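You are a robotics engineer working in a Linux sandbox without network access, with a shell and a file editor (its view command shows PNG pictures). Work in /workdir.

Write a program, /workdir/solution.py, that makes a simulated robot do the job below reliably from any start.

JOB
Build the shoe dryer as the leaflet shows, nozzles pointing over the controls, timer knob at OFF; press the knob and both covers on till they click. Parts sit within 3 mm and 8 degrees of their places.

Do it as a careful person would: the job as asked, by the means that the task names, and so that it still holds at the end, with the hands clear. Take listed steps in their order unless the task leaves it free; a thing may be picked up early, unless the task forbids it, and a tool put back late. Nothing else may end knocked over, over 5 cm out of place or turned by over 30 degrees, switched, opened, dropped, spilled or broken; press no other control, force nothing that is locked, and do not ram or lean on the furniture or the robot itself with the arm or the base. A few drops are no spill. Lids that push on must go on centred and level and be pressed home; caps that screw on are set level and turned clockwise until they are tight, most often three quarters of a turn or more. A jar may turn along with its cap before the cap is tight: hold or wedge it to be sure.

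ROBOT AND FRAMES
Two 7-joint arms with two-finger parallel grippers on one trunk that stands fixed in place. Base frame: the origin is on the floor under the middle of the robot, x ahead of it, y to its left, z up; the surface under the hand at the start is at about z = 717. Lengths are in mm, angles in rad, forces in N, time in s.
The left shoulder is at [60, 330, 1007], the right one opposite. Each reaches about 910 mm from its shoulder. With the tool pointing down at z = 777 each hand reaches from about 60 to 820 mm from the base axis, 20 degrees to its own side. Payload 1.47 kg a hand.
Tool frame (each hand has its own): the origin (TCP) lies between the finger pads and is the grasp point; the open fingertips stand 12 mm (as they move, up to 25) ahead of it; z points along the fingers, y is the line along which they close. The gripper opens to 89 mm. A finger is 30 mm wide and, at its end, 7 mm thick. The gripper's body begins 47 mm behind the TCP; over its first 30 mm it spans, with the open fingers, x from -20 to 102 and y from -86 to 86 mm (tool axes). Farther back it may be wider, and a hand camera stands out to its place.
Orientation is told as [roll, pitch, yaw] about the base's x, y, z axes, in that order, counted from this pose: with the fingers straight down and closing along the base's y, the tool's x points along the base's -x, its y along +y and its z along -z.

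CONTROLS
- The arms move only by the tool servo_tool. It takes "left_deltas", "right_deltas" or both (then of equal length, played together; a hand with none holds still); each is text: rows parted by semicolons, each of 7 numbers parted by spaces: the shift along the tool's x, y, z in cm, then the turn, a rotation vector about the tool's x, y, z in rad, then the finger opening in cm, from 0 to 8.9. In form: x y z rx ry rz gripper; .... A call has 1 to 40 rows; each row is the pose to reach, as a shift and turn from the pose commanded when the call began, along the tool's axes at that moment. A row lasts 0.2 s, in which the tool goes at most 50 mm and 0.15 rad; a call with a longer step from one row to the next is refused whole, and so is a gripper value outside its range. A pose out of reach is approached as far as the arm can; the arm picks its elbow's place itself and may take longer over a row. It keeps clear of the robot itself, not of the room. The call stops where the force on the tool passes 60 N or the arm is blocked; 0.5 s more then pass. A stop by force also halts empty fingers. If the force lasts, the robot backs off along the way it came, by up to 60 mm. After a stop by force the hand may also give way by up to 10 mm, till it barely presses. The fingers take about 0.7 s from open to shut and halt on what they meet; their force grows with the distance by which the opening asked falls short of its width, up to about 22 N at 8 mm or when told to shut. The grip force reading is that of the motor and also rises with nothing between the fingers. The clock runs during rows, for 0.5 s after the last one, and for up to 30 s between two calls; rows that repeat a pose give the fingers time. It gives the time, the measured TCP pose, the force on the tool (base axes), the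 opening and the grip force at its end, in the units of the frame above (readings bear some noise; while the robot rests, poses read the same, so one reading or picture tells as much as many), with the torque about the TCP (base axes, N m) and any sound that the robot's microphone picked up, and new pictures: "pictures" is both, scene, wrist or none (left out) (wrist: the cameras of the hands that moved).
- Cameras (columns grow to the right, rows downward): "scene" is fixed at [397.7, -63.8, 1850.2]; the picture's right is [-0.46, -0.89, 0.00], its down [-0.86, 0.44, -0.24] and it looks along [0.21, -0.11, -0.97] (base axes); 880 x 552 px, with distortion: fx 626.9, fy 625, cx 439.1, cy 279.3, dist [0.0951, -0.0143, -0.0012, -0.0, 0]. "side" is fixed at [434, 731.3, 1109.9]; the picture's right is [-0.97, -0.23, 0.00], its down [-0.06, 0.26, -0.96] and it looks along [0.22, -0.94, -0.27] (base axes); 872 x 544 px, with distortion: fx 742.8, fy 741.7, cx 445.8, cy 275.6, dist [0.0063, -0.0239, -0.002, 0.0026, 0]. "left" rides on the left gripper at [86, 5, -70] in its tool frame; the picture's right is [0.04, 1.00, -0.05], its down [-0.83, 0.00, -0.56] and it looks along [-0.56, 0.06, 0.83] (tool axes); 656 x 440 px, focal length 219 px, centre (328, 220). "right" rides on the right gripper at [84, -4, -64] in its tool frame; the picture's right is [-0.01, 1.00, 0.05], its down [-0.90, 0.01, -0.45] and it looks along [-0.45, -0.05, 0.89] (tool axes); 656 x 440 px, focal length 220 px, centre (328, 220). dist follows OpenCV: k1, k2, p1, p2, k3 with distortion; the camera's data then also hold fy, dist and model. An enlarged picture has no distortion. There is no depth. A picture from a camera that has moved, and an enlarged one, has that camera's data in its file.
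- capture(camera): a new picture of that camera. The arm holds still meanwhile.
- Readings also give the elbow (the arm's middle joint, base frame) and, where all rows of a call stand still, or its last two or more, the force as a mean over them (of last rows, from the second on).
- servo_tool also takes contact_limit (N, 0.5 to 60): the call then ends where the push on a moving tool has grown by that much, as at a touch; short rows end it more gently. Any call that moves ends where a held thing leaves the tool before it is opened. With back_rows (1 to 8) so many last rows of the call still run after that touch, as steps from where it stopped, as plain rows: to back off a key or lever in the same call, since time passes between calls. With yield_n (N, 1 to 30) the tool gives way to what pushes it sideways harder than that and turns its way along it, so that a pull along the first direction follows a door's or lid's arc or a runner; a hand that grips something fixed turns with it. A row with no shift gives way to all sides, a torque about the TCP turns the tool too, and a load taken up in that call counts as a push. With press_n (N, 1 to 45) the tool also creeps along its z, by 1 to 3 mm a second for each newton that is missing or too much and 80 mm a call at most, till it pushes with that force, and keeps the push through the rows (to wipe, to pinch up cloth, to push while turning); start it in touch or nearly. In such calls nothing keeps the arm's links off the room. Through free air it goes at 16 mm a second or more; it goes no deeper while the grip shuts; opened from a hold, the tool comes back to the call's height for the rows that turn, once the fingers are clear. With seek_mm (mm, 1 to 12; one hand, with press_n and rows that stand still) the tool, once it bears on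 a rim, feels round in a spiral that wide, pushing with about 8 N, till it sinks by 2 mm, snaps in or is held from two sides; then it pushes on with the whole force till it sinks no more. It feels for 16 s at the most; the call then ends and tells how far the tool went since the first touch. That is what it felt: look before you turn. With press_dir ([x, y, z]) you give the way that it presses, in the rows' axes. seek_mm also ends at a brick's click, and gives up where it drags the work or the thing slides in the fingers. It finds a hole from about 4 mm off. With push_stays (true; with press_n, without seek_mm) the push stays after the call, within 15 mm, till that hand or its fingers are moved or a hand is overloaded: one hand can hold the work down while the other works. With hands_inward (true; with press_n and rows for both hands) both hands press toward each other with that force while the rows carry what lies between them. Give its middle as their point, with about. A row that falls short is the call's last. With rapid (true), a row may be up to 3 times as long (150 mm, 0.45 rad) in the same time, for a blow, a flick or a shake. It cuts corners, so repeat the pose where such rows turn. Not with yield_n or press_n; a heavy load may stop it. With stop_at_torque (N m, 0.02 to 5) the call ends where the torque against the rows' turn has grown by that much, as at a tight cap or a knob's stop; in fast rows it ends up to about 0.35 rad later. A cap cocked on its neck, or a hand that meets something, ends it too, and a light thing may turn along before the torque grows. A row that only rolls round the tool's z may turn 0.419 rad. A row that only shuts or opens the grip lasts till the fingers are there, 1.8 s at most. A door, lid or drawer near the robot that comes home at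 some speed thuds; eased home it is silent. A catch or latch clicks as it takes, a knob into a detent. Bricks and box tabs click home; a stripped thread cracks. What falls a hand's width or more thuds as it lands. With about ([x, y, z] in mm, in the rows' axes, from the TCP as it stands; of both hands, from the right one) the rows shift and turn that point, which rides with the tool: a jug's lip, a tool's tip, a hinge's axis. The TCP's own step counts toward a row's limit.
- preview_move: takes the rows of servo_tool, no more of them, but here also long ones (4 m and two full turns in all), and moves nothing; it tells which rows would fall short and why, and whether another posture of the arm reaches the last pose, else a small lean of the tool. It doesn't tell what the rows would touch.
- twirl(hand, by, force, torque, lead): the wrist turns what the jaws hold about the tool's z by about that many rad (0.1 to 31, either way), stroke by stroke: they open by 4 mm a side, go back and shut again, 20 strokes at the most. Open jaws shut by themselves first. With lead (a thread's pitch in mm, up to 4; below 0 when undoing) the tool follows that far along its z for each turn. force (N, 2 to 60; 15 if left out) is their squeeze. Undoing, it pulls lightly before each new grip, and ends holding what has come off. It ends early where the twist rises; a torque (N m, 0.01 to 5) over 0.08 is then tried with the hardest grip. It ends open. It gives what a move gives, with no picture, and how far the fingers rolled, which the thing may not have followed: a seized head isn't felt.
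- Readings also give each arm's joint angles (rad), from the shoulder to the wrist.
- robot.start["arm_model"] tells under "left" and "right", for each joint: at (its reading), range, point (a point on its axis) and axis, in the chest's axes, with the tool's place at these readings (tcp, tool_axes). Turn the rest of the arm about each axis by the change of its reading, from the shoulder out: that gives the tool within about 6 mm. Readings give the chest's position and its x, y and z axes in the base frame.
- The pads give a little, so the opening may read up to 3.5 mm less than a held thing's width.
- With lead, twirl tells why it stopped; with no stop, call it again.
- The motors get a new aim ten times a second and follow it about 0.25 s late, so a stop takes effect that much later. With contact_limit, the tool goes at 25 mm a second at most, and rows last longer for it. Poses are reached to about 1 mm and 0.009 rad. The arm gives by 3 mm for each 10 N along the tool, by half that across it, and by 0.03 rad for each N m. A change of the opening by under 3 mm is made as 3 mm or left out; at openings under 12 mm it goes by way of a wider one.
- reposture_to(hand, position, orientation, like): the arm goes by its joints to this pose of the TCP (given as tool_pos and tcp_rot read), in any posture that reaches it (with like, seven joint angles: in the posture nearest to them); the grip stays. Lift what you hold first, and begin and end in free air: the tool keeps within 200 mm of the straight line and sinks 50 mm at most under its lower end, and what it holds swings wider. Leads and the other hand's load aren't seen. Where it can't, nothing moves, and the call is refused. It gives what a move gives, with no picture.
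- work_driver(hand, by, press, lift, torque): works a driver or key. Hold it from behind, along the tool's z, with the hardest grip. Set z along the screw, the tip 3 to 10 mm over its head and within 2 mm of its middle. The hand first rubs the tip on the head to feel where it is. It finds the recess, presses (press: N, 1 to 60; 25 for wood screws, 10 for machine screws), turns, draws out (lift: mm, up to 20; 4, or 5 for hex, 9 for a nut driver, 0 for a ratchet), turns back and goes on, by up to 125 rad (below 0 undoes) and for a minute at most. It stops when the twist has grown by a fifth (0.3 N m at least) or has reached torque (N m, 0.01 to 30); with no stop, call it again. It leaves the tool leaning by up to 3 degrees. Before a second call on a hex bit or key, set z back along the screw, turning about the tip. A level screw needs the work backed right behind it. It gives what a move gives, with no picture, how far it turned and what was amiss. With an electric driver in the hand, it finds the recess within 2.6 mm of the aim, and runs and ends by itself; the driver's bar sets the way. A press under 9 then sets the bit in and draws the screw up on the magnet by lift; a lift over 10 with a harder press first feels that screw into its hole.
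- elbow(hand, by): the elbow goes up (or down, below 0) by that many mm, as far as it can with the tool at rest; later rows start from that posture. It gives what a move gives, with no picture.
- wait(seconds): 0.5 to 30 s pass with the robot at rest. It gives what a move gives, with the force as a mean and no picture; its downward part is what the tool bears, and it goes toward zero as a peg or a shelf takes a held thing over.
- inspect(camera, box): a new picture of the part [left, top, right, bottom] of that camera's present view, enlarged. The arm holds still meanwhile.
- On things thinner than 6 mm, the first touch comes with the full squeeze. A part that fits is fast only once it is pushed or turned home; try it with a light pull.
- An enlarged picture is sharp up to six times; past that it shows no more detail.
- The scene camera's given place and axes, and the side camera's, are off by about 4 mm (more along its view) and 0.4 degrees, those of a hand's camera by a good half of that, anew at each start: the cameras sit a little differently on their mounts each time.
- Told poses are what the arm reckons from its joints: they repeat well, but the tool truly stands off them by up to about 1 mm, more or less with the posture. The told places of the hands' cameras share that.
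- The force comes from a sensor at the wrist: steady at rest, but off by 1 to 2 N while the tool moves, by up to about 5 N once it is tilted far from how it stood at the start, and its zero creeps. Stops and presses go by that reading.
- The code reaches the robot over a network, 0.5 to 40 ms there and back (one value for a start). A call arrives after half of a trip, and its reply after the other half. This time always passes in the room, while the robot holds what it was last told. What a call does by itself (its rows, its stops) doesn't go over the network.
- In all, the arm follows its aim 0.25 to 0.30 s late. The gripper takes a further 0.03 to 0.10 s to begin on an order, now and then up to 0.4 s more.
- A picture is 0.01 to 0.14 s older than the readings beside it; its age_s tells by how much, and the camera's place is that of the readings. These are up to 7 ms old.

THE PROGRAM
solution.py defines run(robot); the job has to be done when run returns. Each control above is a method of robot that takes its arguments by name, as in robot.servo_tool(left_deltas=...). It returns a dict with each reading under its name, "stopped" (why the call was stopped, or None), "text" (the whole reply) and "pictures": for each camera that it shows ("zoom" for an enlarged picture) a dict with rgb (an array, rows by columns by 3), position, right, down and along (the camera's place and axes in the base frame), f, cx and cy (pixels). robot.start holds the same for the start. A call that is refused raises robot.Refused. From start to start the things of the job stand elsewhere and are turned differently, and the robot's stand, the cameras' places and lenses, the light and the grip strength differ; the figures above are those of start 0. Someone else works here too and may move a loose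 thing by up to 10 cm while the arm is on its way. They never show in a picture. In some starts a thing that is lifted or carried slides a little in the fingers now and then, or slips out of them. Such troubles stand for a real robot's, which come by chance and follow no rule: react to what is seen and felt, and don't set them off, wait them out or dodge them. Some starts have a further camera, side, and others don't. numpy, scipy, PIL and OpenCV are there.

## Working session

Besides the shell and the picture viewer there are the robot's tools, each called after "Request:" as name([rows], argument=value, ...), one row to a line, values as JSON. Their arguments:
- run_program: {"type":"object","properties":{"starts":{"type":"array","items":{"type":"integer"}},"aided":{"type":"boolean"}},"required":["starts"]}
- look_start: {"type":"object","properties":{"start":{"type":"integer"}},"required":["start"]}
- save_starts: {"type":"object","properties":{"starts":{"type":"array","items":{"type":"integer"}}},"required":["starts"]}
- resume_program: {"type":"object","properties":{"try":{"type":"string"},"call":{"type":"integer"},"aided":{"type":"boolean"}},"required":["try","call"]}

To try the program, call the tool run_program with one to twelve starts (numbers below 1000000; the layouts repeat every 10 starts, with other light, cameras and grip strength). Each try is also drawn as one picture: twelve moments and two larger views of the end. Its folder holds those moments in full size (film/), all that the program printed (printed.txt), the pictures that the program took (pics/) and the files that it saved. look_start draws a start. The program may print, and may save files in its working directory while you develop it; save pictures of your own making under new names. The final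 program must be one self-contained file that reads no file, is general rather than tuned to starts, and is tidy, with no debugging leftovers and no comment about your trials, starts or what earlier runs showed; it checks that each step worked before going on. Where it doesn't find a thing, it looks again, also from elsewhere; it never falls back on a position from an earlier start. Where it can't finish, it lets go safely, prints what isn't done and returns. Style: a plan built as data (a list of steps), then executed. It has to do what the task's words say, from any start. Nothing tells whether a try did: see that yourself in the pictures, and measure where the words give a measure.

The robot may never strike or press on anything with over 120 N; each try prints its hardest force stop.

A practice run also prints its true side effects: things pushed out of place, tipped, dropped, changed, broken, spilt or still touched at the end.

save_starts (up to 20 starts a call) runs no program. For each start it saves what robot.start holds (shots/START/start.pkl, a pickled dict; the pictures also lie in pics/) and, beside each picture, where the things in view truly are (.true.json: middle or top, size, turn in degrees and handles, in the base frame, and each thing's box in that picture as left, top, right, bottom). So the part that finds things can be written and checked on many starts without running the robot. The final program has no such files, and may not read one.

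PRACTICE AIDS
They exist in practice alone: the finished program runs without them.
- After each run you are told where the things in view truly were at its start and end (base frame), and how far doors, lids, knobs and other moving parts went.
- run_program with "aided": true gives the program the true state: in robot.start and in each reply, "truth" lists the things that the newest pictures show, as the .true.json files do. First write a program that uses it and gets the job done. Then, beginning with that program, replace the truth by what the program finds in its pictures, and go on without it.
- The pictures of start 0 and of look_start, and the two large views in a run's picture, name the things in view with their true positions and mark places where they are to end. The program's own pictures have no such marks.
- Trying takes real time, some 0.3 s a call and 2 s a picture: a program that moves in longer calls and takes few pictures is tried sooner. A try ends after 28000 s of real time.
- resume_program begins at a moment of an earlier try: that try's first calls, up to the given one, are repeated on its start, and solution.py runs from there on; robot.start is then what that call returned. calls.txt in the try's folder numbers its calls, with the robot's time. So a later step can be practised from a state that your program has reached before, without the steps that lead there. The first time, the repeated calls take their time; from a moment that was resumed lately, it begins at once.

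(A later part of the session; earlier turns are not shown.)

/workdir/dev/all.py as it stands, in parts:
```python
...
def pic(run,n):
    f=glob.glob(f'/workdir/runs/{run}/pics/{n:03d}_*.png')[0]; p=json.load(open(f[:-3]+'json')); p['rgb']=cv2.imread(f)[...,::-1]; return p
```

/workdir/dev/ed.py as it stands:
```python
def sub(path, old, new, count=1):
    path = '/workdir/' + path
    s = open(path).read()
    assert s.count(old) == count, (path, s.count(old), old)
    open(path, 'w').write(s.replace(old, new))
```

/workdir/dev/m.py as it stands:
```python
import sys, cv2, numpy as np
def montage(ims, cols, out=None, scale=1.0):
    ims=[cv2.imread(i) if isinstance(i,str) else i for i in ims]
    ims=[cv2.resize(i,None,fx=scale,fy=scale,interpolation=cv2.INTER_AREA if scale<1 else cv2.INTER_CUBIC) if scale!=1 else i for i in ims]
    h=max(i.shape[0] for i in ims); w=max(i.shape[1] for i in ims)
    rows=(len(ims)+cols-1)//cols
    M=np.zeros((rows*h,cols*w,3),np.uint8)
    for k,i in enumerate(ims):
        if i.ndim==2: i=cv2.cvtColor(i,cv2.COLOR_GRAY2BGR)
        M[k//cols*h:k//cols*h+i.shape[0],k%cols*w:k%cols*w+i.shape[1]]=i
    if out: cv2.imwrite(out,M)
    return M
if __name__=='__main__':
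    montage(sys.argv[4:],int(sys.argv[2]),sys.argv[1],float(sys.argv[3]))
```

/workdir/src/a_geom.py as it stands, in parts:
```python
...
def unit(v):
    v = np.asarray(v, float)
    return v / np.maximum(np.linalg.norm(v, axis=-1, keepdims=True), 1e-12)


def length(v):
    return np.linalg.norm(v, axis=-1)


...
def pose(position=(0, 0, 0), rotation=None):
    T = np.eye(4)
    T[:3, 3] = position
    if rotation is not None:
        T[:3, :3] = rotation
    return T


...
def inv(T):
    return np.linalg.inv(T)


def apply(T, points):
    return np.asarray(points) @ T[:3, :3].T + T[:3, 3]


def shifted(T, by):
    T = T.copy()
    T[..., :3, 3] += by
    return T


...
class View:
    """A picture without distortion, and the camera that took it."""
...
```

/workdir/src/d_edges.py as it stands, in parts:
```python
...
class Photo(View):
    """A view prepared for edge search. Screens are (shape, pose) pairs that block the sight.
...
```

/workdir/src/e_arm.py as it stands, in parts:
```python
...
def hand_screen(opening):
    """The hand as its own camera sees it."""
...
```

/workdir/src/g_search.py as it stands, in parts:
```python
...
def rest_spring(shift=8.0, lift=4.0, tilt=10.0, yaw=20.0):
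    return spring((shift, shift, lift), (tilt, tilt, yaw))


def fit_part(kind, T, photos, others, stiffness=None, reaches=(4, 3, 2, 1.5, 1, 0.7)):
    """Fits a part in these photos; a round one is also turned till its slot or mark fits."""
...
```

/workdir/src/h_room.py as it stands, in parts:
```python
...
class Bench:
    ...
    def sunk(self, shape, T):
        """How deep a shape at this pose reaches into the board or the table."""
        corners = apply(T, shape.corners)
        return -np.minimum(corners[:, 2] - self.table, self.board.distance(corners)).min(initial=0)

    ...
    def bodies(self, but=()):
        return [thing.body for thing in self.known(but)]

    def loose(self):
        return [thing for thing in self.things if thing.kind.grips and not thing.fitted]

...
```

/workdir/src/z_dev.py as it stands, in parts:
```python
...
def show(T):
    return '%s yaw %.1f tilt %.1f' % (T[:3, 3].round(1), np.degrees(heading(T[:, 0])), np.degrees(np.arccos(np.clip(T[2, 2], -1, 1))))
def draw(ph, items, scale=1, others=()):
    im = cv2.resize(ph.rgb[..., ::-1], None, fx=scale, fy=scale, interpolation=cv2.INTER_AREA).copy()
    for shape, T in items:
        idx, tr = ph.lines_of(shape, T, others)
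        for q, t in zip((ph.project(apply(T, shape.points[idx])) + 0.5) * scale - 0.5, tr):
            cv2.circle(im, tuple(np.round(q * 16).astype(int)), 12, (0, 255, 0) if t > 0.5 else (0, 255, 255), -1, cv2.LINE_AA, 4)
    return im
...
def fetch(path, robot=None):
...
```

View /workdir/v/a.png

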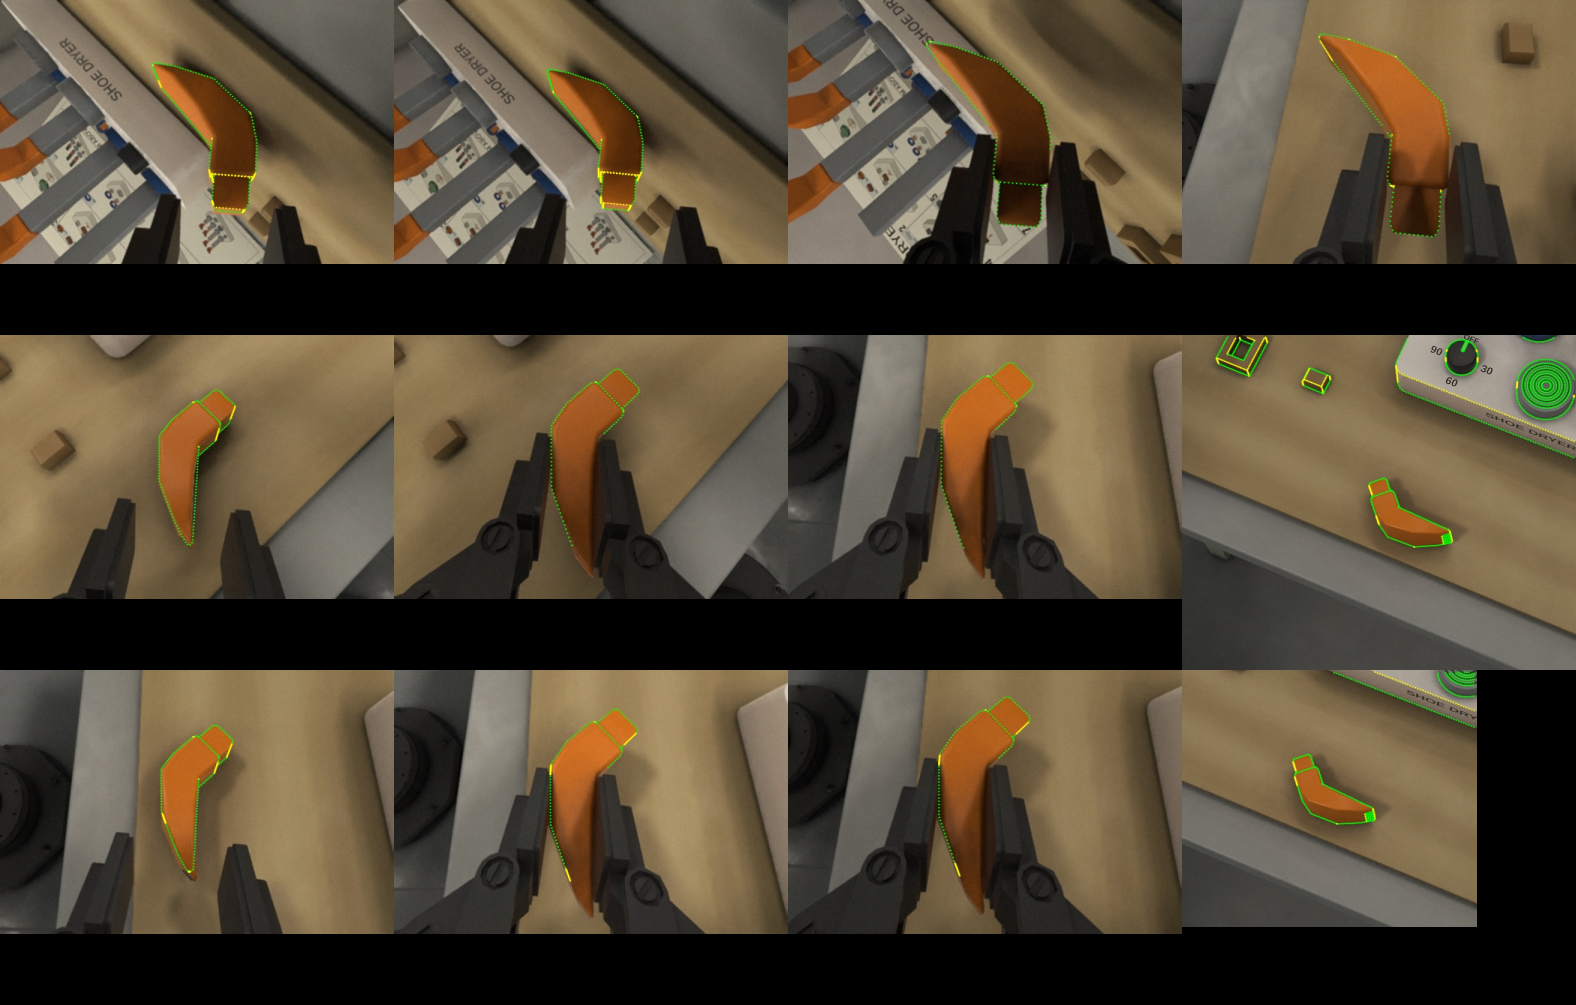

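```bash
cd /workdir && cat dev/all.py; cat src/d_edges.py; sed -n 1,273p src/e_arm.py
```

```text
import sys,glob,json,time,pickle; sys.path.insert(0,'/workdir/dev')
from m import montage
for _f in sorted(glob.glob('/workdir/src/*.py')): exec(compile(open(_f).read(),_f,'exec'))
LOGFILE=None
def start(i): return pickle.load(open(f'/workdir/shots/{i}/start.pkl','rb'))
def unpk(p):
    p=dict(p); p['rgb']=cv2.imdecode(p['rgb'],1); return p
def pic(run,n):
    f=glob.glob(f'/workdir/runs/{run}/pics/{n:03d}_*.png')[0]; p=json.load(open(f[:-3]+'json')); p['rgb']=cv2.imread(f)[...,::-1]; return p


# ======================================================================================
# Fitting shapes to the edges in pictures
# ======================================================================================

OPPONENT = np.array([[0.33, 0.34, 0.33], [1.3, -1.3, 0.0], [0.55, 0.55, -1.1]], np.float32)


class Photo(View):
    """A view prepared for edge search. Screens are (shape, pose) pairs that block the sight.

    Pure black stands for places that the picture does not cover.
    """

    def __init__(self, picture, correction=None, screens=(), error=0.2, palette=None):
        super().__init__(picture, correction)
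        self.screens, self.error, self.palette = list(screens), error, palette
        self._blurred = {}

    def crop(self, points, margin=0.0, grain=0.0):
        """The part round these points, with pixels of at least this size; None if it is out of view."""
        points = points[self.local(points)[:, 2] > 20]
        if not len(points):
            return None
        own = self.grain(points.mean(0))
        pixels = self.project(points)
        low, high = np.clip([pixels.min(0) - margin / own, pixels.max(0) + margin / own], 0, self.size).astype(int)
        shrink = min(1.0, own / max(grain, 1e-6))
        if (high - low).min() * shrink < 12:
            return None
        part = copy.copy(self)
        part.rgb = cv2.resize(self.rgb[low[1]:high[1], low[0]:high[0]], None, None, shrink, shrink, cv2.INTER_AREA)
        part.f, part.centre = self.f * shrink, (self.centre - low + 0.5) * shrink - 0.5
        part.size, part._blurred = np.array(part.rgb.shape[1::-1]), {}
        return part

    def blurred(self, sigma):
        level = max(0, int(round(2 * np.log2(max(sigma, 0.1) / 0.8))))
        if level not in self._blurred:
            self._blurred[level] = cv2.GaussianBlur(self.rgb.astype(np.float32), (0, 0), 0.8 * 2 ** (level / 2))
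        return self._blurred[level]

    def open_to(self, points, others=()):
        """Which points lie in the picture with nothing known before them."""
        pixels = self.project(points)
        clear = self.shows(pixels, 3) & (self.local(points)[:, 2] > 10)
        clear[clear] = self.rgb[tuple(pixels[clear, ::-1].astype(int).T)].any(1)
        for shape, T in [*self.screens, *others]:
            back = inv(T)
            clear[clear] = ~shape.hides(apply(back, self.eye), apply(back, points[clear]))
        return clear

    def lines_of(self, shape, T, others=()):
        index, trust = shape.lines_seen(apply(inv(T), self.eye))
        clear = self.open_to(apply(T, shape.points[index]), others)
        return index[clear], trust[clear]

    def match(self, shape, T, index, reach):
        """For each line point, the nearest good edge within reach (mm).

        Gives the normal of the plane through the eye and that edge, and the edge's clearness.
        """
        points, tangents = apply(T, shape.points[index]), shape.tangents[index] @ T[:3, :3].T
        pixels = self.project(points)
        along = unit(self.project(points + 0.1 * tangents) - pixels)
        across = along[:, ::-1] * [1, -1]
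        aside = unit(np.cross(points - self.eye, tangents))
        per_mm = np.abs(np.sum((self.project(points + aside) - pixels) * across, 1))
        step = np.maximum(reach * per_mm / 8, 0.3)
        sigma = max(0.8, 0.8 * np.median(step))
        slots = np.arange(-9, 10)
        centres = pixels[:, None] + (step[:, None] * slots)[..., None] * across[:, None]
        image = self.blurred(sigma)

        def tone(ahead, beside):
            at = (centres + sigma * (ahead * along + beside * across)[:, None]).astype(np.float32)
            return cv2.remap(image, at, None, cv2.INTER_LINEAR, borderMode=cv2.BORDER_REPLICATE)

        a, b, c, d = tone(1.5, 1), tone(-1.5, 1), tone(1.5, -1), tone(-1.5, -1)
        level = (a + d).mean(1, keepdims=True) / 2 + 18
        rise, drift = (a + b - c - d) / (2 * level) @ OPPONENT.T, (a + c - b - d) / (3 * level) @ OPPONENT.T
        strength = np.maximum(length(rise) - length(drift), 0)
        strength *= shape.shade[index, None] * rise[..., 0] >= 0
        before, here, after = strength[:, :-2], strength[:, 1:-1], strength[:, 2:]
        clearness = here ** 2 / (here ** 2 + 0.035 ** 2) * ((here >= before) & (here > after))
        best = np.argmax(clearness * here ** 0.35 * np.exp(-0.5 * (slots[1:-1] / 5.5) ** 2), 1)
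        rows = np.arange(len(index))
        before, here, after = before[rows, best], here[rows, best], after[rows, best]
        fine = np.clip((after - before) / np.maximum(2 * (2 * here - before - after), 1e-6), -0.5, 0.5)
        found = pixels + ((slots[1:-1][best] + fine) * step)[:, None] * across
        return unit(np.cross(self.rays(found), tangents)), clearness[rows, best]

    def grain(self, point):
        """The size of a pixel at this point."""
        return self.local(point)[2] / self.f


@dataclass
class Fit:
    pose: np.ndarray
    support: float = 0.0    # share of the lines in sight that lie on an edge
    weakest: float = 0.0    # that share among the lines of the direction in which it is least
    seen: float = 0.0       # length of the lines in sight
    doubt: float = np.inf   # standard error of the place, in its worst direction


def nudged(T, step, about):
    return shifted(turned(T, step[3:], about), step[:3])


def edge_support(shape, T, photos, lines, least_slack=0.55):
    good, total = np.zeros((2, 1 + len(BALL)))
    for photo, (index, trust) in zip(photos, lines):
        if len(index):
            slack = max(least_slack, 1.1 * photo.grain(T[:3, 3]), photo.error)
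            planes, clearness = photo.match(shape, T, index, 1.8 * slack)
            miss = np.sum(planes * (apply(T, shape.points[index]) - photo.eye), 1)
            ways = unit(np.cross(BALL, apply(T, shape.middle) - photo.eye))
            weights = np.vstack([trust, trust * (ways @ planes.T) ** 4])
            good += weights @ (clearness / (1 + (miss / slack) ** 4))
            total += weights.sum(1)
    shares = good / np.maximum(total, 1.0)
    return Fit(T, shares[0], shares.min(), total[0] * shape.spacing)


def fit_shape(shape, T, photos, stiffness, others=(), reaches=(4, 2.5, 1.5, 1, 0.7), prior=None):
    """Moves the pose T till the shape's lines lie on the photos' edges.

    A spring of this 6 x 6 stiffness (shift of the middle, then turn) ties it to the prior.
    """
    prior = T if prior is None else prior
    lines, lines_at, information = None, T, stiffness
    for reach in reaches:
        if lines is None or np.dot(gap(T, lines_at), (1, 40)) > 2:
            lines, lines_at = [photo.lines_of(shape, T, others) for photo in photos], T
        found = [(shape.points[index], trust, *photo.match(shape, T, index, reach), photo)
                 for photo, (index, trust) in zip(photos, lines) if len(index)]
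        if not found:
            break
        own = np.vstack([f[0] for f in found])
        planes = np.vstack([f[2] for f in found])
        levels = np.concatenate([f[2] @ f[4].eye for f in found])
        noise = np.concatenate([np.full(len(f[0]), np.hypot(f[4].error, 0.5 * f[4].grain(T[:3, 3]))) for f in found])
        trust = np.concatenate([f[1] * f[3] for f in found]) * shape.spacing / 8 / noise ** 2
        for width in (0.6, 0.4, 0.3):
            points, middle = apply(T, own), apply(T, shape.middle)
            miss = np.sum(planes * points, 1) - levels
            weight = trust / (1 + (miss / np.maximum(width * reach, 1.5 * noise)) ** 2) ** 2 / max(1, reach) ** 2
            slope = np.hstack([planes, np.cross(points - middle, planes)])
            strain = np.r_[middle - apply(prior, shape.middle), rotvec(T[:3, :3] @ prior[:3, :3].T)]
            information = slope.T @ (slope * weight[:, None]) + stiffness
            T = nudged(T, -np.linalg.solve(information, slope.T @ (weight * miss) + stiffness @ strain), middle)
    if lines is None or np.dot(gap(T, lines_at), (1, 40)) > 1:
        lines = [photo.lines_of(shape, T, others) for photo in photos]
    fit = edge_support(shape, T, photos, lines)
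    fit.doubt = np.sqrt(np.linalg.eigvalsh(np.linalg.inv(information)[:3, :3]).max())
    return fit


def spring(shift, turn, axes=np.eye(3)):
    """Stiffness for these standard errors (mm, degrees) along and about the given axes."""
    frame = np.kron(np.eye(2), axes)
    errors = np.r_[np.broadcast_to(shift, 3), np.radians(np.broadcast_to(turn, 3))]
    return frame @ np.diag(errors ** -2.0) @ frame.T


# ======================================================================================
# The hand and the arm
# ======================================================================================

PAD_HALF_WIDTH, PAD_LENGTH = 15.0, 38.0
WIDE_OPEN = 88.0
ROW_SHIFT, ROW_TURN, MOST_ROWS = 36.0, 0.13, 40
GIVE = np.array([[0.53, 0, 0.3], [0, 0.6, 0], [0.3, 0, 0.88]])    # of the outstretched arm, in mm per N; x is outward


def fingertips(opening):
    """How far the fingertips stand ahead of the TCP; they swing on links 55 mm long."""
    return np.sqrt(55.0 ** 2 - (np.asarray(opening) / 2 - 9.0) ** 2) - 30.0


def finger_balls(opening):
    """Rows of x, y, z, radius that fill the fingers and their links, in the tool frame."""
    half, tip = opening / 2, fingertips(opening)
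    balls = [(x, half + 3.3, tip - back, 3.3) for x in np.linspace(-12.3, 12.3, 6) for back in (3.2, 8, 14, 21, 28, 35)]
    balls += [(x, half + 8, tip - back, 5) for x in (-3.5, 3.5) for back in (13, 20, 27, 34)]
    balls += [(x, half + 9.5, tip - 44, 8.5) for x in (-9, 0, 9)]
    balls += [(x, half / 2 + 14, tip - 57, 9) for x in (-8, 8)]
    balls += [(0, half + 22, tip - 58, 11), (0, 44 + 0.37 * opening, -37 - 0.3 * opening, 11)]
    return np.vstack([balls, np.array(balls) * [1, -1, 1, 1]])


PALM_BALLS = np.array([(x, y, -59, 14) for x in (-9, 9) for y in (-38, -19, 0, 19, 38)]
                      + [(0, y, -80, 27) for y in (-26, 0, 26)] + [(0, y, -110, 32) for y in (-20, 20)]
                      + [(-33, 0, z, 26) for z in (-92, -106)]
                      + [(0, 0, -145, 42), (0, 0, -180, 44), (0, 0, -215, 50), (0, 0, -255, 54)], float)


def hand_screen(opening):
    """The hand as its own camera sees it."""
    half, tip = opening / 2, fingertips(opening)
    solids = [box((-22, -51, -150), (22, 51, -46))]
    for side in (1, -1):
        for x, inner, outer, back, front in [(16.3, -0.3, 7.3, 40, -0.8), (9, 6, 14, 39, 7), (18, 0, 19, 52, 36),
                                             (12, 10, 43, 76, 44), (17, -10, 18, 76, 48)]:
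            solids.append(box((-x, side * (half + inner), tip - back), (x, side * (half + outer), tip - front)))
    return Shape(solids, spacing=0)


def lean_and_yaw(R):
    lean = swing(-Z, R[:, 2])
    return lean, heading((rot(-lean) @ R @ TOOL_DOWN)[:, 0])


def between(A, B, shares, extra_yaw=0.0):
    """Tool poses on the straight way from A to B; lean and yaw change evenly."""
    (lean_a, yaw_a), (lean_b, yaw_b) = lean_and_yaw(A[:3, :3]), lean_and_yaw(B[:3, :3])
    t = np.asarray(shares, float)[:, None]
    poses = np.tile(np.eye(4), (len(t), 1, 1))
    poses[:, :3, 3] = A[:3, 3] + t * (B[:3, 3] - A[:3, 3])
    yaws = yaw_a + t * (wrap(yaw_b - yaw_a) + extra_yaw)
    poses[:, :3, :3] = rot(lean_a + t * (lean_b - lean_a)) @ rot(yaws * Z) @ TOOL_DOWN
    return poses


def stroke(A, B, shift=ROW_SHIFT, turn=ROW_TURN, extra_yaw=0.0):
    """Poses from A (left out) to B in steps no longer than these, shorter at both ends."""
    probe = between(A, B, np.linspace(0, 1, 9), extra_yaw)
    distance, angle = 8 * np.max([gap(p, q) for p, q in zip(probe, probe[1:])], 0)
    count = int(np.ceil(max(distance / shift, angle / turn, 1e-6)))
    steps = np.r_[0.5, np.ones(count - 1), 0.5]
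    return between(A, B, np.cumsum(steps) / count, extra_yaw)


class Arm:
    """One arm: what it can reach, the room it takes, and the calls that move it."""

    def __init__(self, robot, side):
        self.robot, self.side = robot, side
        model = robot.start["arm_model"][side]
        points, axes = np.array(model["point"]), unit(model["axis"])
        tool_z = np.array(model["tool_axes"])[2]
        self.shoulder = points[1] + robot.start["chest position"]
        self.upper_arm, self.forearm = length(points[3] - points[1]), length(points[5] - points[3])
        self.forearm_kink = np.arccos(abs(axes[4] @ unit(points[5] - points[3])))
        self.tool_length = (model["tcp"] - points[5]) @ tool_z
        self.wrist_offset = length(np.cross(model["tcp"] - points[5], tool_z))
        self.swivel_sense, self.roll_sense = np.sign(axes[0] @ Z), np.sign(axes[6] @ Z)
        self.clicked, self.load, self.load_pose = False, None, None
        self.note(robot.start)
        self.aim, self.asked_opening, self.free_force = self.pose, WIDE_OPEN, self.force
        self.lens = View(robot.start["pictures"][side])
        self.mount = inv(self.pose) @ self.lens.told
        self.correction, self.palette = np.eye(4), None
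        camera = apply(self.mount, [0, 0, -13])
        bracket = [(*(camera + t * ([28, 0, -125] - camera)), 11) for t in (0.35, 0.55, 0.75)]
        self.palm = np.vstack([PALM_BALLS, [(*camera, 25)], bracket])
        outward = np.sign(self.shoulder[1])
        self.home = pose(self.shoulder + [240, 0, 10], rot(Z * (np.pi - 1.2 * outward)) @ TOOL_DOWN)

    def note(self, reply):
        side = self.side
        turn = Rotation.from_euler("xyz", reply[f"{side}_tcp_rot"]).as_matrix()
        self.pose = pose(reply[f"{side}_tool_pos"], turn @ TOOL_DOWN)
        self.opening = reply[f"{side}_opening"]
        self.force = np.array(reply[f"{side}_wrist_force"])
        self.joints = np.array(reply[f"{side}_joint angles"])
        self.elbow, self.time = np.array(reply[f"{side}_elbow"]), reply["time"]  #DEV
        self.clicked |= bool(re.search("heard:.*(snap|click)", reply["text"]))
        if self.load:
            self.load.pose = self.pose @ self.load_pose

    def hold(self, thing):
        """From now on the thing rides with the tool."""
        self.load, self.load_pose = thing, inv(self.pose) @ thing.pose

    # ---- reach

    def at_ease(self, azimuth):
        """An easy pose, high up and half stretched out this way."""
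        return pose(self.shoulder + 420 * rot(Z * azimuth)[:, 0], rot(Z * (np.pi + azimuth)) @ TOOL_DOWN)

    def posture(self, poses):
        """The elbow-up posture for each tool pose."""
        x, z, tcp = poses[:, :3, 0], poses[:, :3, 2], poses[:, :3, 3]
        flange = tcp - self.tool_length * z
        outward = unit((flange - self.shoulder) * [1, 1, 0])
        forearm = unit(outward - 0.3 * Z)
        full = self.upper_arm + self.forearm
        for _ in range(4):
            offset = unit(forearm - z * np.sum(forearm * z, 1, keepdims=True))
            wrist = flange - self.wrist_offset * offset
            line = wrist - self.shoulder
            span = np.clip(length(line), 100, full - 1)
            rise = np.arctan2(line[:, 2], length(line[:, :2]))
            slope = rise - np.arccos((span ** 2 + self.forearm ** 2 - self.upper_arm ** 2) / (2 * span * self.forearm))
            outward = unit(line * [1, 1, 0])
            forearm = outward * np.cos(slope - self.forearm_kink)[:, None] + Z * np.sin(slope - self.forearm_kink)[:, None]
        elbow = wrist - self.forearm * (outward * np.cos(slope)[:, None] + Z * np.sin(slope)[:, None])
        hinge = np.cross(offset, z)
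        return {"wrist": wrist, "elbow": elbow, "hinge": hinge, "slack": full - length(line),
                "bend": np.arccos(np.clip(np.sum(forearm * z, 1), -1, 1)),
                "twist": np.arccos(np.clip(np.sum(hinge * np.cross(Z, outward), 1), -1, 1)),
                "roll": np.arctan2(np.sum(x * hinge, 1), np.sum(x * offset, 1))}

    def strain(self, poses, leeway=0.0):
        """How awkward each pose is for the arm: 0 if easy, infinite if out of reach."""
        p = self.posture(poses)
        roll = np.abs(p["roll"])
        able = ((p["slack"] > 10 - 6 * leeway) & (p["slack"] < 420) & (roll < 2.5 + 0.2 * leeway)
                & (p["bend"] > np.maximum(0.3, 0.36 * p["twist"]) - 0.2 * leeway) & (p["bend"] < 2.3)
                & (p["twist"] < 1.7 + 0.3 * leeway))
        cost = (np.clip((45 - p["slack"]) / 35, 0, 1) ** 2 + np.clip((roll - 1.8) / 0.9, 0, 1) ** 2
                + np.clip((0.6 - p["bend"]) / 0.3, 0, 1) ** 2 + 0.3 * np.clip(p["twist"] - 0.7, 0, 1))
        return np.where(able, cost, np.inf)

    def balls(self, poses, openings):
        """Centres (pose by ball) and radii of balls that fill the hand, the forearm and the elbow."""
        sizes, which = np.unique(np.broadcast_to(openings, len(poses)), return_inverse=True)
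        own = np.array([np.vstack([finger_balls(size), self.palm]) for size in sizes])[which]
        hand = np.einsum("nij,nbj->nbi", poses[:, :3, :3], own[..., :3]) + poses[:, None, :3, 3]
        p = self.posture(poses)
        arm = [p["wrist"] + t * (p["elbow"] - p["wrist"]) + aside * p["hinge"]
               for t, aside in [(0, -35), (0, 35), (0.2, -35), (0.2, 35), (0.4, 0), (0.6, 0), (0.8, 0), (1, 0)]]
        return np.hstack([hand, np.stack(arm, 1)]), np.r_[own[0, :, 3], 52, 52, 52, 52, 60, 65, 75, 125]

    def screen(self):
        """The resting hand and forearm, as they block the sight from above."""
        (centres,), radii = self.balls(self.home[None], 30)
        hand, forearm = np.split(centres[:, None] + np.minimum(radii, 75)[:, None, None] * BALL, [-8])
        return Shape([hull(np.vstack(part)) for part in (hand[:-4], hand[-4:], forearm)], spacing=0), np.eye(4)

    # ---- moving

    def follow(self, poses, opening=None, **options):
        """Runs the tool through these poses. Gives the reason if the call was stopped."""
        if opening is not None:
            self.asked_opening = float(np.clip(opening, 0, WIDE_OPEN))
        if np.any(np.array(gap(self.aim, poses[0])) > (48, 0.145)):
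            poses = [*stroke(self.aim, poses[0]), *poses[1:]]
        for first in range(0, len(poses), MOST_ROWS):
            batch = poses[first:first + MOST_ROWS]
            steps = inv(self.aim) @ np.array(batch)
            rows = np.column_stack([steps[:, :3, 3] / 10, rotvec(steps[:, :3, :3]), [self.asked_opening / 10] * len(steps)])
            text = "; ".join(" ".join(f"{value:.4f}" for value in row) for row in rows)
            reply = self.robot.servo_tool(**{f"{self.side}_deltas": text}, **options)
            self.note(reply)
            log_move(self, batch, options, reply)  #DEV
            distance, angle = gap(batch[-1], self.pose)
            outward = rot(Z * heading(self.pose[:3, 3] - self.shoulder))
            given = outward @ GIVE @ outward.T @ self.force
            if "press_n" in options:
                self.aim = shifted(self.pose, -given)
            else:
                self.aim = self.pose if reply["stopped"] or distance > 3 + length(given) or angle > 0.05 else batch[-1]
            if self.load and ("left the tool" in str(reply["stopped"]) or self.opening < self.asked_opening + 1.5):
                self.load.pose, self.load = None, None
                raise Trouble("the part slipped out of the fingers")
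            if reply["stopped"] or ((distance > 10 or angle > 0.08) and "press_n" not in options):
                return reply["stopped"] or "the tool fell short"
        return None

    def glide(self, target, step=ROW_SHIFT, opening=None, **options):
        return self.follow(stroke(self.aim, target, step), opening, **options)

    def settle_at(self, target):
        """Goes to a pose close by and takes up the error that is left at the foot of the load."""
        for _ in range(3):
            aim = target @ inv(self.pose) @ self.aim
            self.follow([*stroke(self.aim, aim, 15, 0.06), aim])
            if length((self.pose - target)[:2] @ self.load_pose[:, 3]) < 0.6:
                break

    def push_down(self, force, slant=0.0, **options):
        """An arm that is aimed straight down also shoves outward as it gives; a slant inward makes up for that."""
        way = (unit(slant * unit((self.shoulder - self.aim[:3, 3]) * [1, 1, 0]) - Z) @ self.aim[:3, :3]).tolist()
        return self.follow([self.aim] * 4, press_n=force, press_dir=way, **options)

    def set_opening(self, opening):
        self.follow([self.aim], opening)

    def go_home_first(self):
        """Unwinds the wrist where it stands at the start, and goes to the resting pose."""
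        unwound = pose(self.pose[:3, 3], rot(Z * (np.pi + heading(self.pose[:3, 3] - self.shoulder))) @ TOOL_DOWN)
        short_way = wrap(lean_and_yaw(unwound[:3, :3])[1] - lean_and_yaw(self.pose[:3, :3])[1])
        laps = np.round((-self.roll_sense * self.joints[6] - short_way) / (2 * np.pi))
        self.follow(stroke(self.aim, unwound, extra_yaw=2 * np.pi * laps), 30)
        self.cruise(stroke(unwound, self.home))

    def cruise(self, poses, opening=None):
        """Follows a way through free air in short stages, so that the elbow never swings far out."""
        hinges = self.posture(np.array([self.aim, *poses]))["hinge"]
        swung = np.cumsum(np.maximum(length(np.diff(hinges, axis=0)), 0.05))
        for stage in np.split(np.array(poses), np.flatnonzero(np.diff(swung // 0.31)) + 1):
            self.straighten()
            if stop := self.follow(stage, opening):
                return stop
        return self.straighten()

    def straighten(self):
        """Brings the elbow back into the upright plane through the wrist, where the third joint reads zero."""
        if abs(self.joints[2]) < 0.18:
            return
        before = self.joints, self.pose, self.elbow_drift  #DEV
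        like = self.joints.copy()
        like[0], like[2] = self.swivel_sense * heading(self.posture(self.pose[None])["wrist"][0] - self.shoulder), 0
        angles = Rotation.from_matrix(self.aim[:3, :3] @ TOOL_DOWN).as_euler("xyz")
        with contextlib.suppress(self.robot.Refused):
            self.note(self.robot.reposture_to(hand=self.side, position=self.aim[:3, 3].tolist(), orientation=angles.tolist(),
                                              like=(like + 0.3 * (like - self.joints)).tolist()))
        log('reposture', self.side, before[0][2], self.joints[2], before[2], self.elbow_drift, gap(before[1], self.pose)[0], np.abs(self.joints - before[0]).max(), 't=%.1f' % self.time)  #DEV

    @property  #DEV
    def elbow_drift(self): return length(self.posture(self.pose[None])["elbow"][0] - self.elbow)  #DEV
  #DEV
    # ---- seeing

    def photo(self, points=None, margin=8.0):
        """A picture of the hand's camera, enlarged on these points if any."""
        self.lens.told = self.pose @ self.mount
        self.lens.correct(self.correction)
        picture = take_picture(self.robot, self.side, self.lens, points, margin)
        return Photo(picture, self.correction, [(hand_screen(self.opening), self.pose)], palette=self.palette)


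def take_picture(robot, camera, lens, points=None, margin=0.0):
    if points is None:
        return robot.capture(camera=camera)["pictures"][camera]
    pixels = lens.project(points)
    border = margin * lens.f / max(lens.local(points)[:, 2].mean(), 30)
    low = np.clip(pixels.min(0) - border, 0, lens.size)
    high = np.clip(pixels.max(0) + border, 0, lens.size)
    if (high - low).min() < 8 or ((high - low) / lens.size).max() > 0.85:
        return take_picture(robot, camera, lens)
    half = np.maximum(high - low, lens.size / 6) / 2
    middle = np.clip((low + high) / 2, half, lens.size - half)
    return robot.inspect(camera=camera, box=[int(v) for v in np.r_[middle - half, middle + half]])["pictures"]["zoom"]
```

```bash
cd /workdir && sed -n '1265,1282p' runs/026_start212/calls.txt | cut -c1-150; ls runs/026_start212/pics | wc -l; ls runs/026_start212/pics | sed -n '1,6p'
```

```text
1265 1600.2 s servo_tool
1266 1600.2 s inspect
1267 1600.3 s capture
1268 1600.4 s inspect
1269 1600.5 s inspect
1270 1602.5 s servo_tool
1271 1604.4 s servo_tool
1272 1606.2 s servo_tool
1273 1607.1 s servo_tool
1274 1607.2 s inspect
1275 1608.6 s servo_tool
1276 1611.2 s servo_tool
1277 1612.3 s servo_tool
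1278 1614.3 s servo_tool
1279 1614.3 s inspect
1280 1615.8 s servo_tool
1281 1615.9 s inspect
1282 1617.3 s servo_tool
1442
000_left.json
000_left.png
000_right.json
000_right.png
000_scene.json
000_scene.png
```

```bash
cd /workdir && cat >> dev/all.py <<'E'
def pic_of_call(run, call):
    rows=[l.split() for l in open(f'/workdir/runs/{run}/calls.txt')]
    return pic(run, sum(r[3] in ('inspect','capture') for r in rows if r[0].isdigit() and int(r[0])<=call))
def hand_photo(run, call, arm, opening):
    p=pic_of_call(run,call); tool=View(p).told@inv(arm.mount)
    return Photo(p, arm.correction, [(hand_screen(opening), tool)], palette=arm.palette)
E
cat > /tmp/t.py <<'E'
exec(open('/workdir/dev/all.py').read())
run='026_start212'
w,=fetch(f'/workdir/runs/{run}/ck/1269.pkl'); b=w.bench; arm=[a for a in b.arms if a.side=='right'][0]
th=b.loose()[0]; k=th.kind
ph=hand_photo(run,1274,arm,37.3)
print('board',b.board.z, 'prior',show(th.pose), th.middle, b.sunk(k.shape,th.pose), th.pose[2,:3], [r[2,:3].round(2) for r in k.rests])
unsure = np.outer([-12, -6, 6, 12, 18, 24], unit(w.eyes.overview.eye - th.middle))
ims=[draw(ph,[(k.shape,th.pose)])]
for off in sorted([*itertools.product((0, 3.5, -3.5), (0, 3.5, -3.5), [0]), *unsure], key=length):
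    f=fit_part(k,shifted(th.pose,off),[ph],b.bodies((th,)),rest_spring(lift=2,tilt=5))
    print(np.round(off,1), '%.2f %.2f'%(f.support,f.weakest), apply(f.pose,k.shape.middle)-th.middle, f.pose[2,:3], 'sunk %.1f'%b.sunk(k.shape,f.pose))
    if length(off)==0 or off[2]<-8: ims.append(draw(ph,[(k.shape,f.pose)]))
ims.append(ph.rgb[...,::-1])
cv2.imwrite('/workdir/v/a.png',np.vstack([np.hstack(ims[:2]),np.hstack(ims[2:4])]))
E
python3 /tmp/t.py
```

```text
Traceback (most recent call last):
  File "/tmp/t.py", line 5, in <module>
    ph=hand_photo(run,1274,arm,37.3)
  File "<string>", line 14, in hand_photo
  File "<string>", line 12, in pic_of_call
  File "<string>", line 9, in pic
IndexError: list index out of range
```

View /workdir/v/a.png

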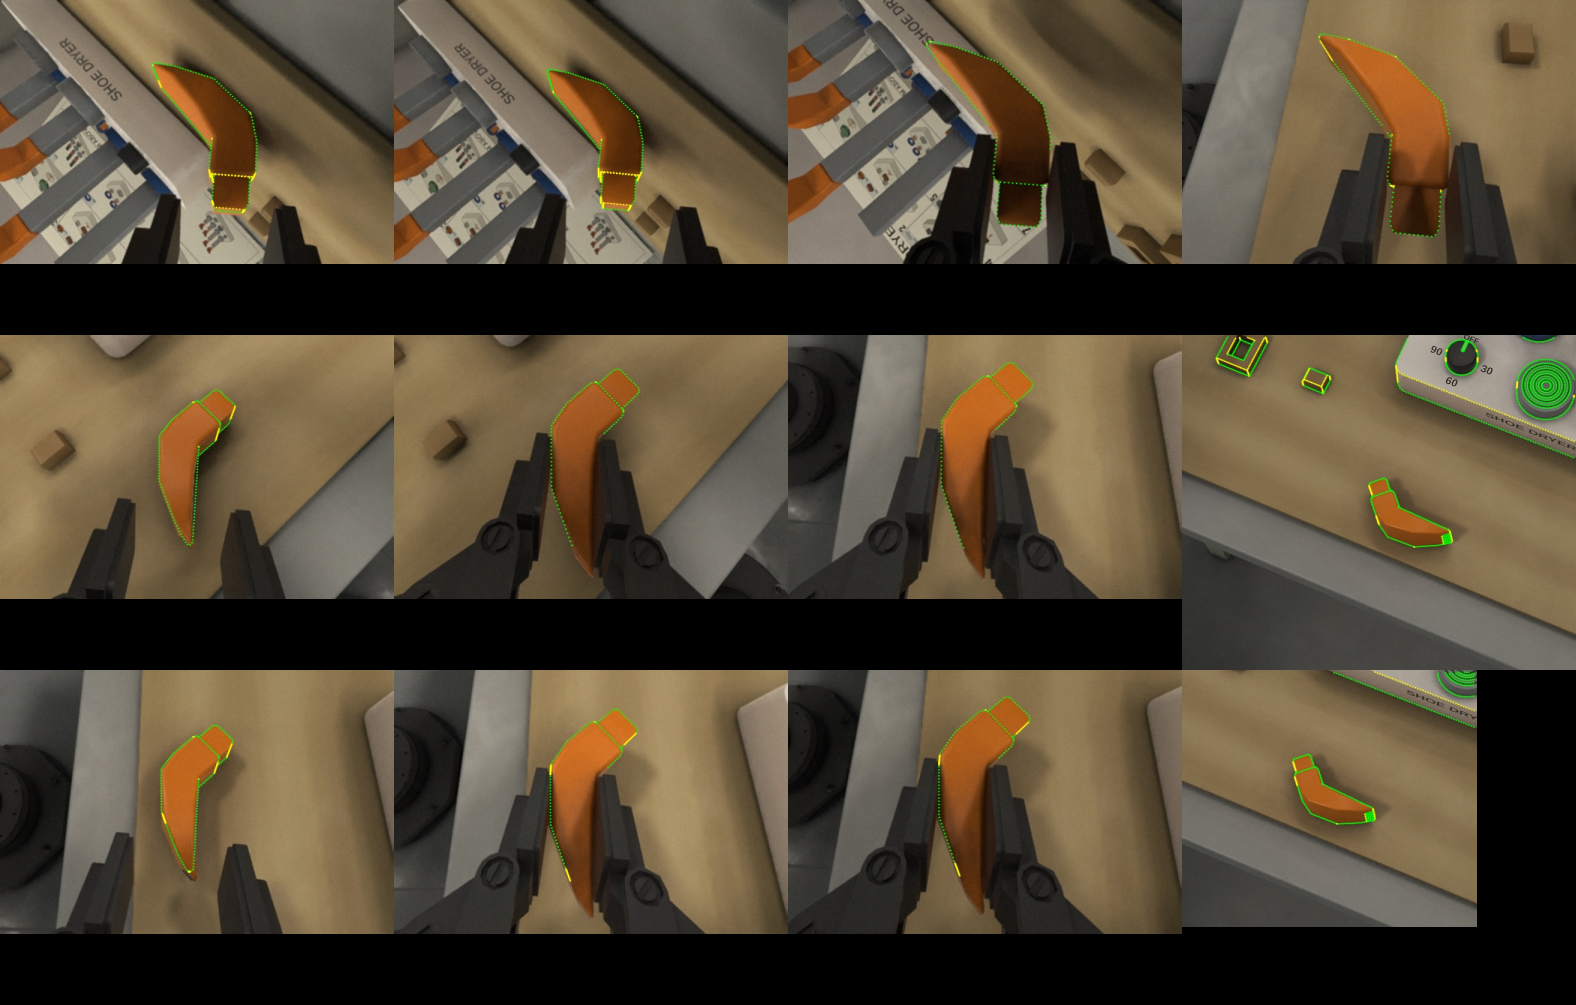

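```bash
cd /workdir && ls runs/026_start212/pics | grep png | sort -n | sed -n '1,30p' | tr '\n' ' '; echo; ls runs/026_start212/pics | grep png | sort -n | tail -3; grep -E "inspect|capture" runs/026_start212/calls.txt | head -28 | tr '\n' ';'; echo; awk '{print $4}' runs/026_start212/calls.txt | sort | uniq -c; cat runs/026_start212/pics/$(ls runs/026_start212/pics | grep json | sort -n | tail -1)
```

```text
000_left.png 000_right.png 000_scene.png 000_side.png 014_scene.png 020_left.png 025_left.png 033_left.png 043_left.png 045_left.png 047_left.png 049_left.png 069_right.png 074_right.png 082_right.png 087_right.png 089_right.png 092_right.png 094_right.png 099_right.png 102_right.png 104_right.png 107_right.png 110_scene.png 111_zoom.png 112_zoom.png 113_zoom.png 114_zoom.png 115_zoom.png 116_zoom.png 
2719_zoom.png
2720_scene.png
2721_zoom.png
11 21.3 s capture;16 30.0 s capture;20 34.9 s capture;27 44.3 s capture;35 52.0 s capture;37 53.2 s capture;39 54.5 s capture;41 55.8 s capture;57 76.9 s capture;61 81.7 s capture;68 90.8 s capture;72 95.2 s capture;74 97.2 s capture;76 98.4 s capture;78 99.6 s capture;82 104.8 s capture;85 107.1 s capture;87 108.3 s capture;89 109.5 s capture;92 112.9 s capture;93 113.0 s inspect;94 113.1 s inspect;95 113.2 s inspect;96 113.3 s inspect;97 113.4 s inspect;98 113.5 s inspect;99 113.6 s inspect;100 113.7 s inspect;
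    152 capture
    565 inspect
    196 reposture_to
   1763 servo_tool
{"position": [320.4, -235.4, 1896.2], "right": [0.5431, -0.8397, 0.0], "down": [-0.7787, -0.5037, -0.374], "along": [0.314, 0.2031, -0.9274], "f": 2676.6, "cx": 561.0, "cy": 57.4, "age_s": 0.118}
```

```bash
cd /workdir && python3 - <<'E'
exec(open('/workdir/dev/ed.py').read())
sub('dev/all.py', """    return pic(run, sum(r[3] in ('inspect','capture') for r in rows if r[0].isdigit() and int(r[0])<=call))
""", """    nums=sorted({int(os.path.basename(f).split('_')[0]) for f in glob.glob(f'/workdir/runs/{run}/pics/*.png')})
    return pic(run, nums[sum(r[3] in ('inspect','capture') for r in rows if r[0].isdigit() and int(r[0])<=call)])
""")
E
python3 /tmp/t.py
```

```text
board 721.7289505116651 prior [608.5  46.6 734. ] yaw 72.9 tilt 84.0 [600.28   7.38 738.47] -0.0 [ 0.99 -0.04  0.1 ] [array([0., 0., 1.]), array([-0.  ,  0.87,  0.49]), array([-0.99,  0.  ,  0.1 ]), array([0.99, 0.  , 0.1 ]), array([ 0.  , -0.64, -0.77])]
[0 0 0] 0.64 0.54 [ 0.35  0.2  -3.23] [1.   0.01 0.08] sunk 3.1
[0.  3.5 0. ] 0.61 0.49 [ 0.45  0.31 -3.02] [1.   0.01 0.1 ] sunk 2.3
[ 0.  -3.5  0. ] 0.64 0.53 [ 0.39  0.24 -3.19] [1.   0.01 0.08] sunk 2.9
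[3.5 0.  0. ] 0.50 0.45 [ 1.55  0.33 -2.  ] [ 1.   -0.05  0.06] sunk 2.2
[-3.5  0.   0. ] 0.54 0.39 [-0.03 -1.26 -1.71] [1.   0.03 0.03] sunk 3.2
[3.5 3.5 0. ] 0.43 0.34 [ 2.46  2.52 -0.33] [1.   0.01 0.06] sunk 0.7
[ 3.5 -3.5  0. ] 0.60 0.50 [ 0.17 -1.08 -2.12] [1.   0.03 0.01] sunk 4.0
[-3.5  3.5  0. ] 0.38 0.22 [-1.49  3.23  0.54] [ 1.   -0.    0.07] sunk -0.0
[-3.5 -3.5  0. ] 0.54 0.38 [-0.67 -2.16 -0.26] [1.   0.04 0.02] sunk 2.0
[ 1.4  1.2 -5.7] 0.63 0.56 [ 0.19  1.14 -4.99] [1.   0.01 0.09] sunk 4.4
[-1.4 -1.2  5.7] 0.50 0.36 [-0.93 -3.85  3.24] [1.   0.07 0.04] sunk -0.0
[  2.8   2.4 -11.4] 0.76 0.70 [  0.34   4.16 -11.51] [ 1.   -0.04  0.03] sunk 12.6
[-2.8 -2.4 11.4] 0.40 0.34 [-1.66 -6.14 11.28] [1.   0.02 0.09] sunk -0.0
[-4.1 -3.6 17.1] 0.37 0.32 [-2.2  -8.42 16.92] [0.99 0.04 0.13] sunk -0.0
[-5.5 -4.8 22.9] 0.28 0.21 [-6.69 -8.71 23.54] [ 0.99 -0.07  0.15] sunk -0.0
```

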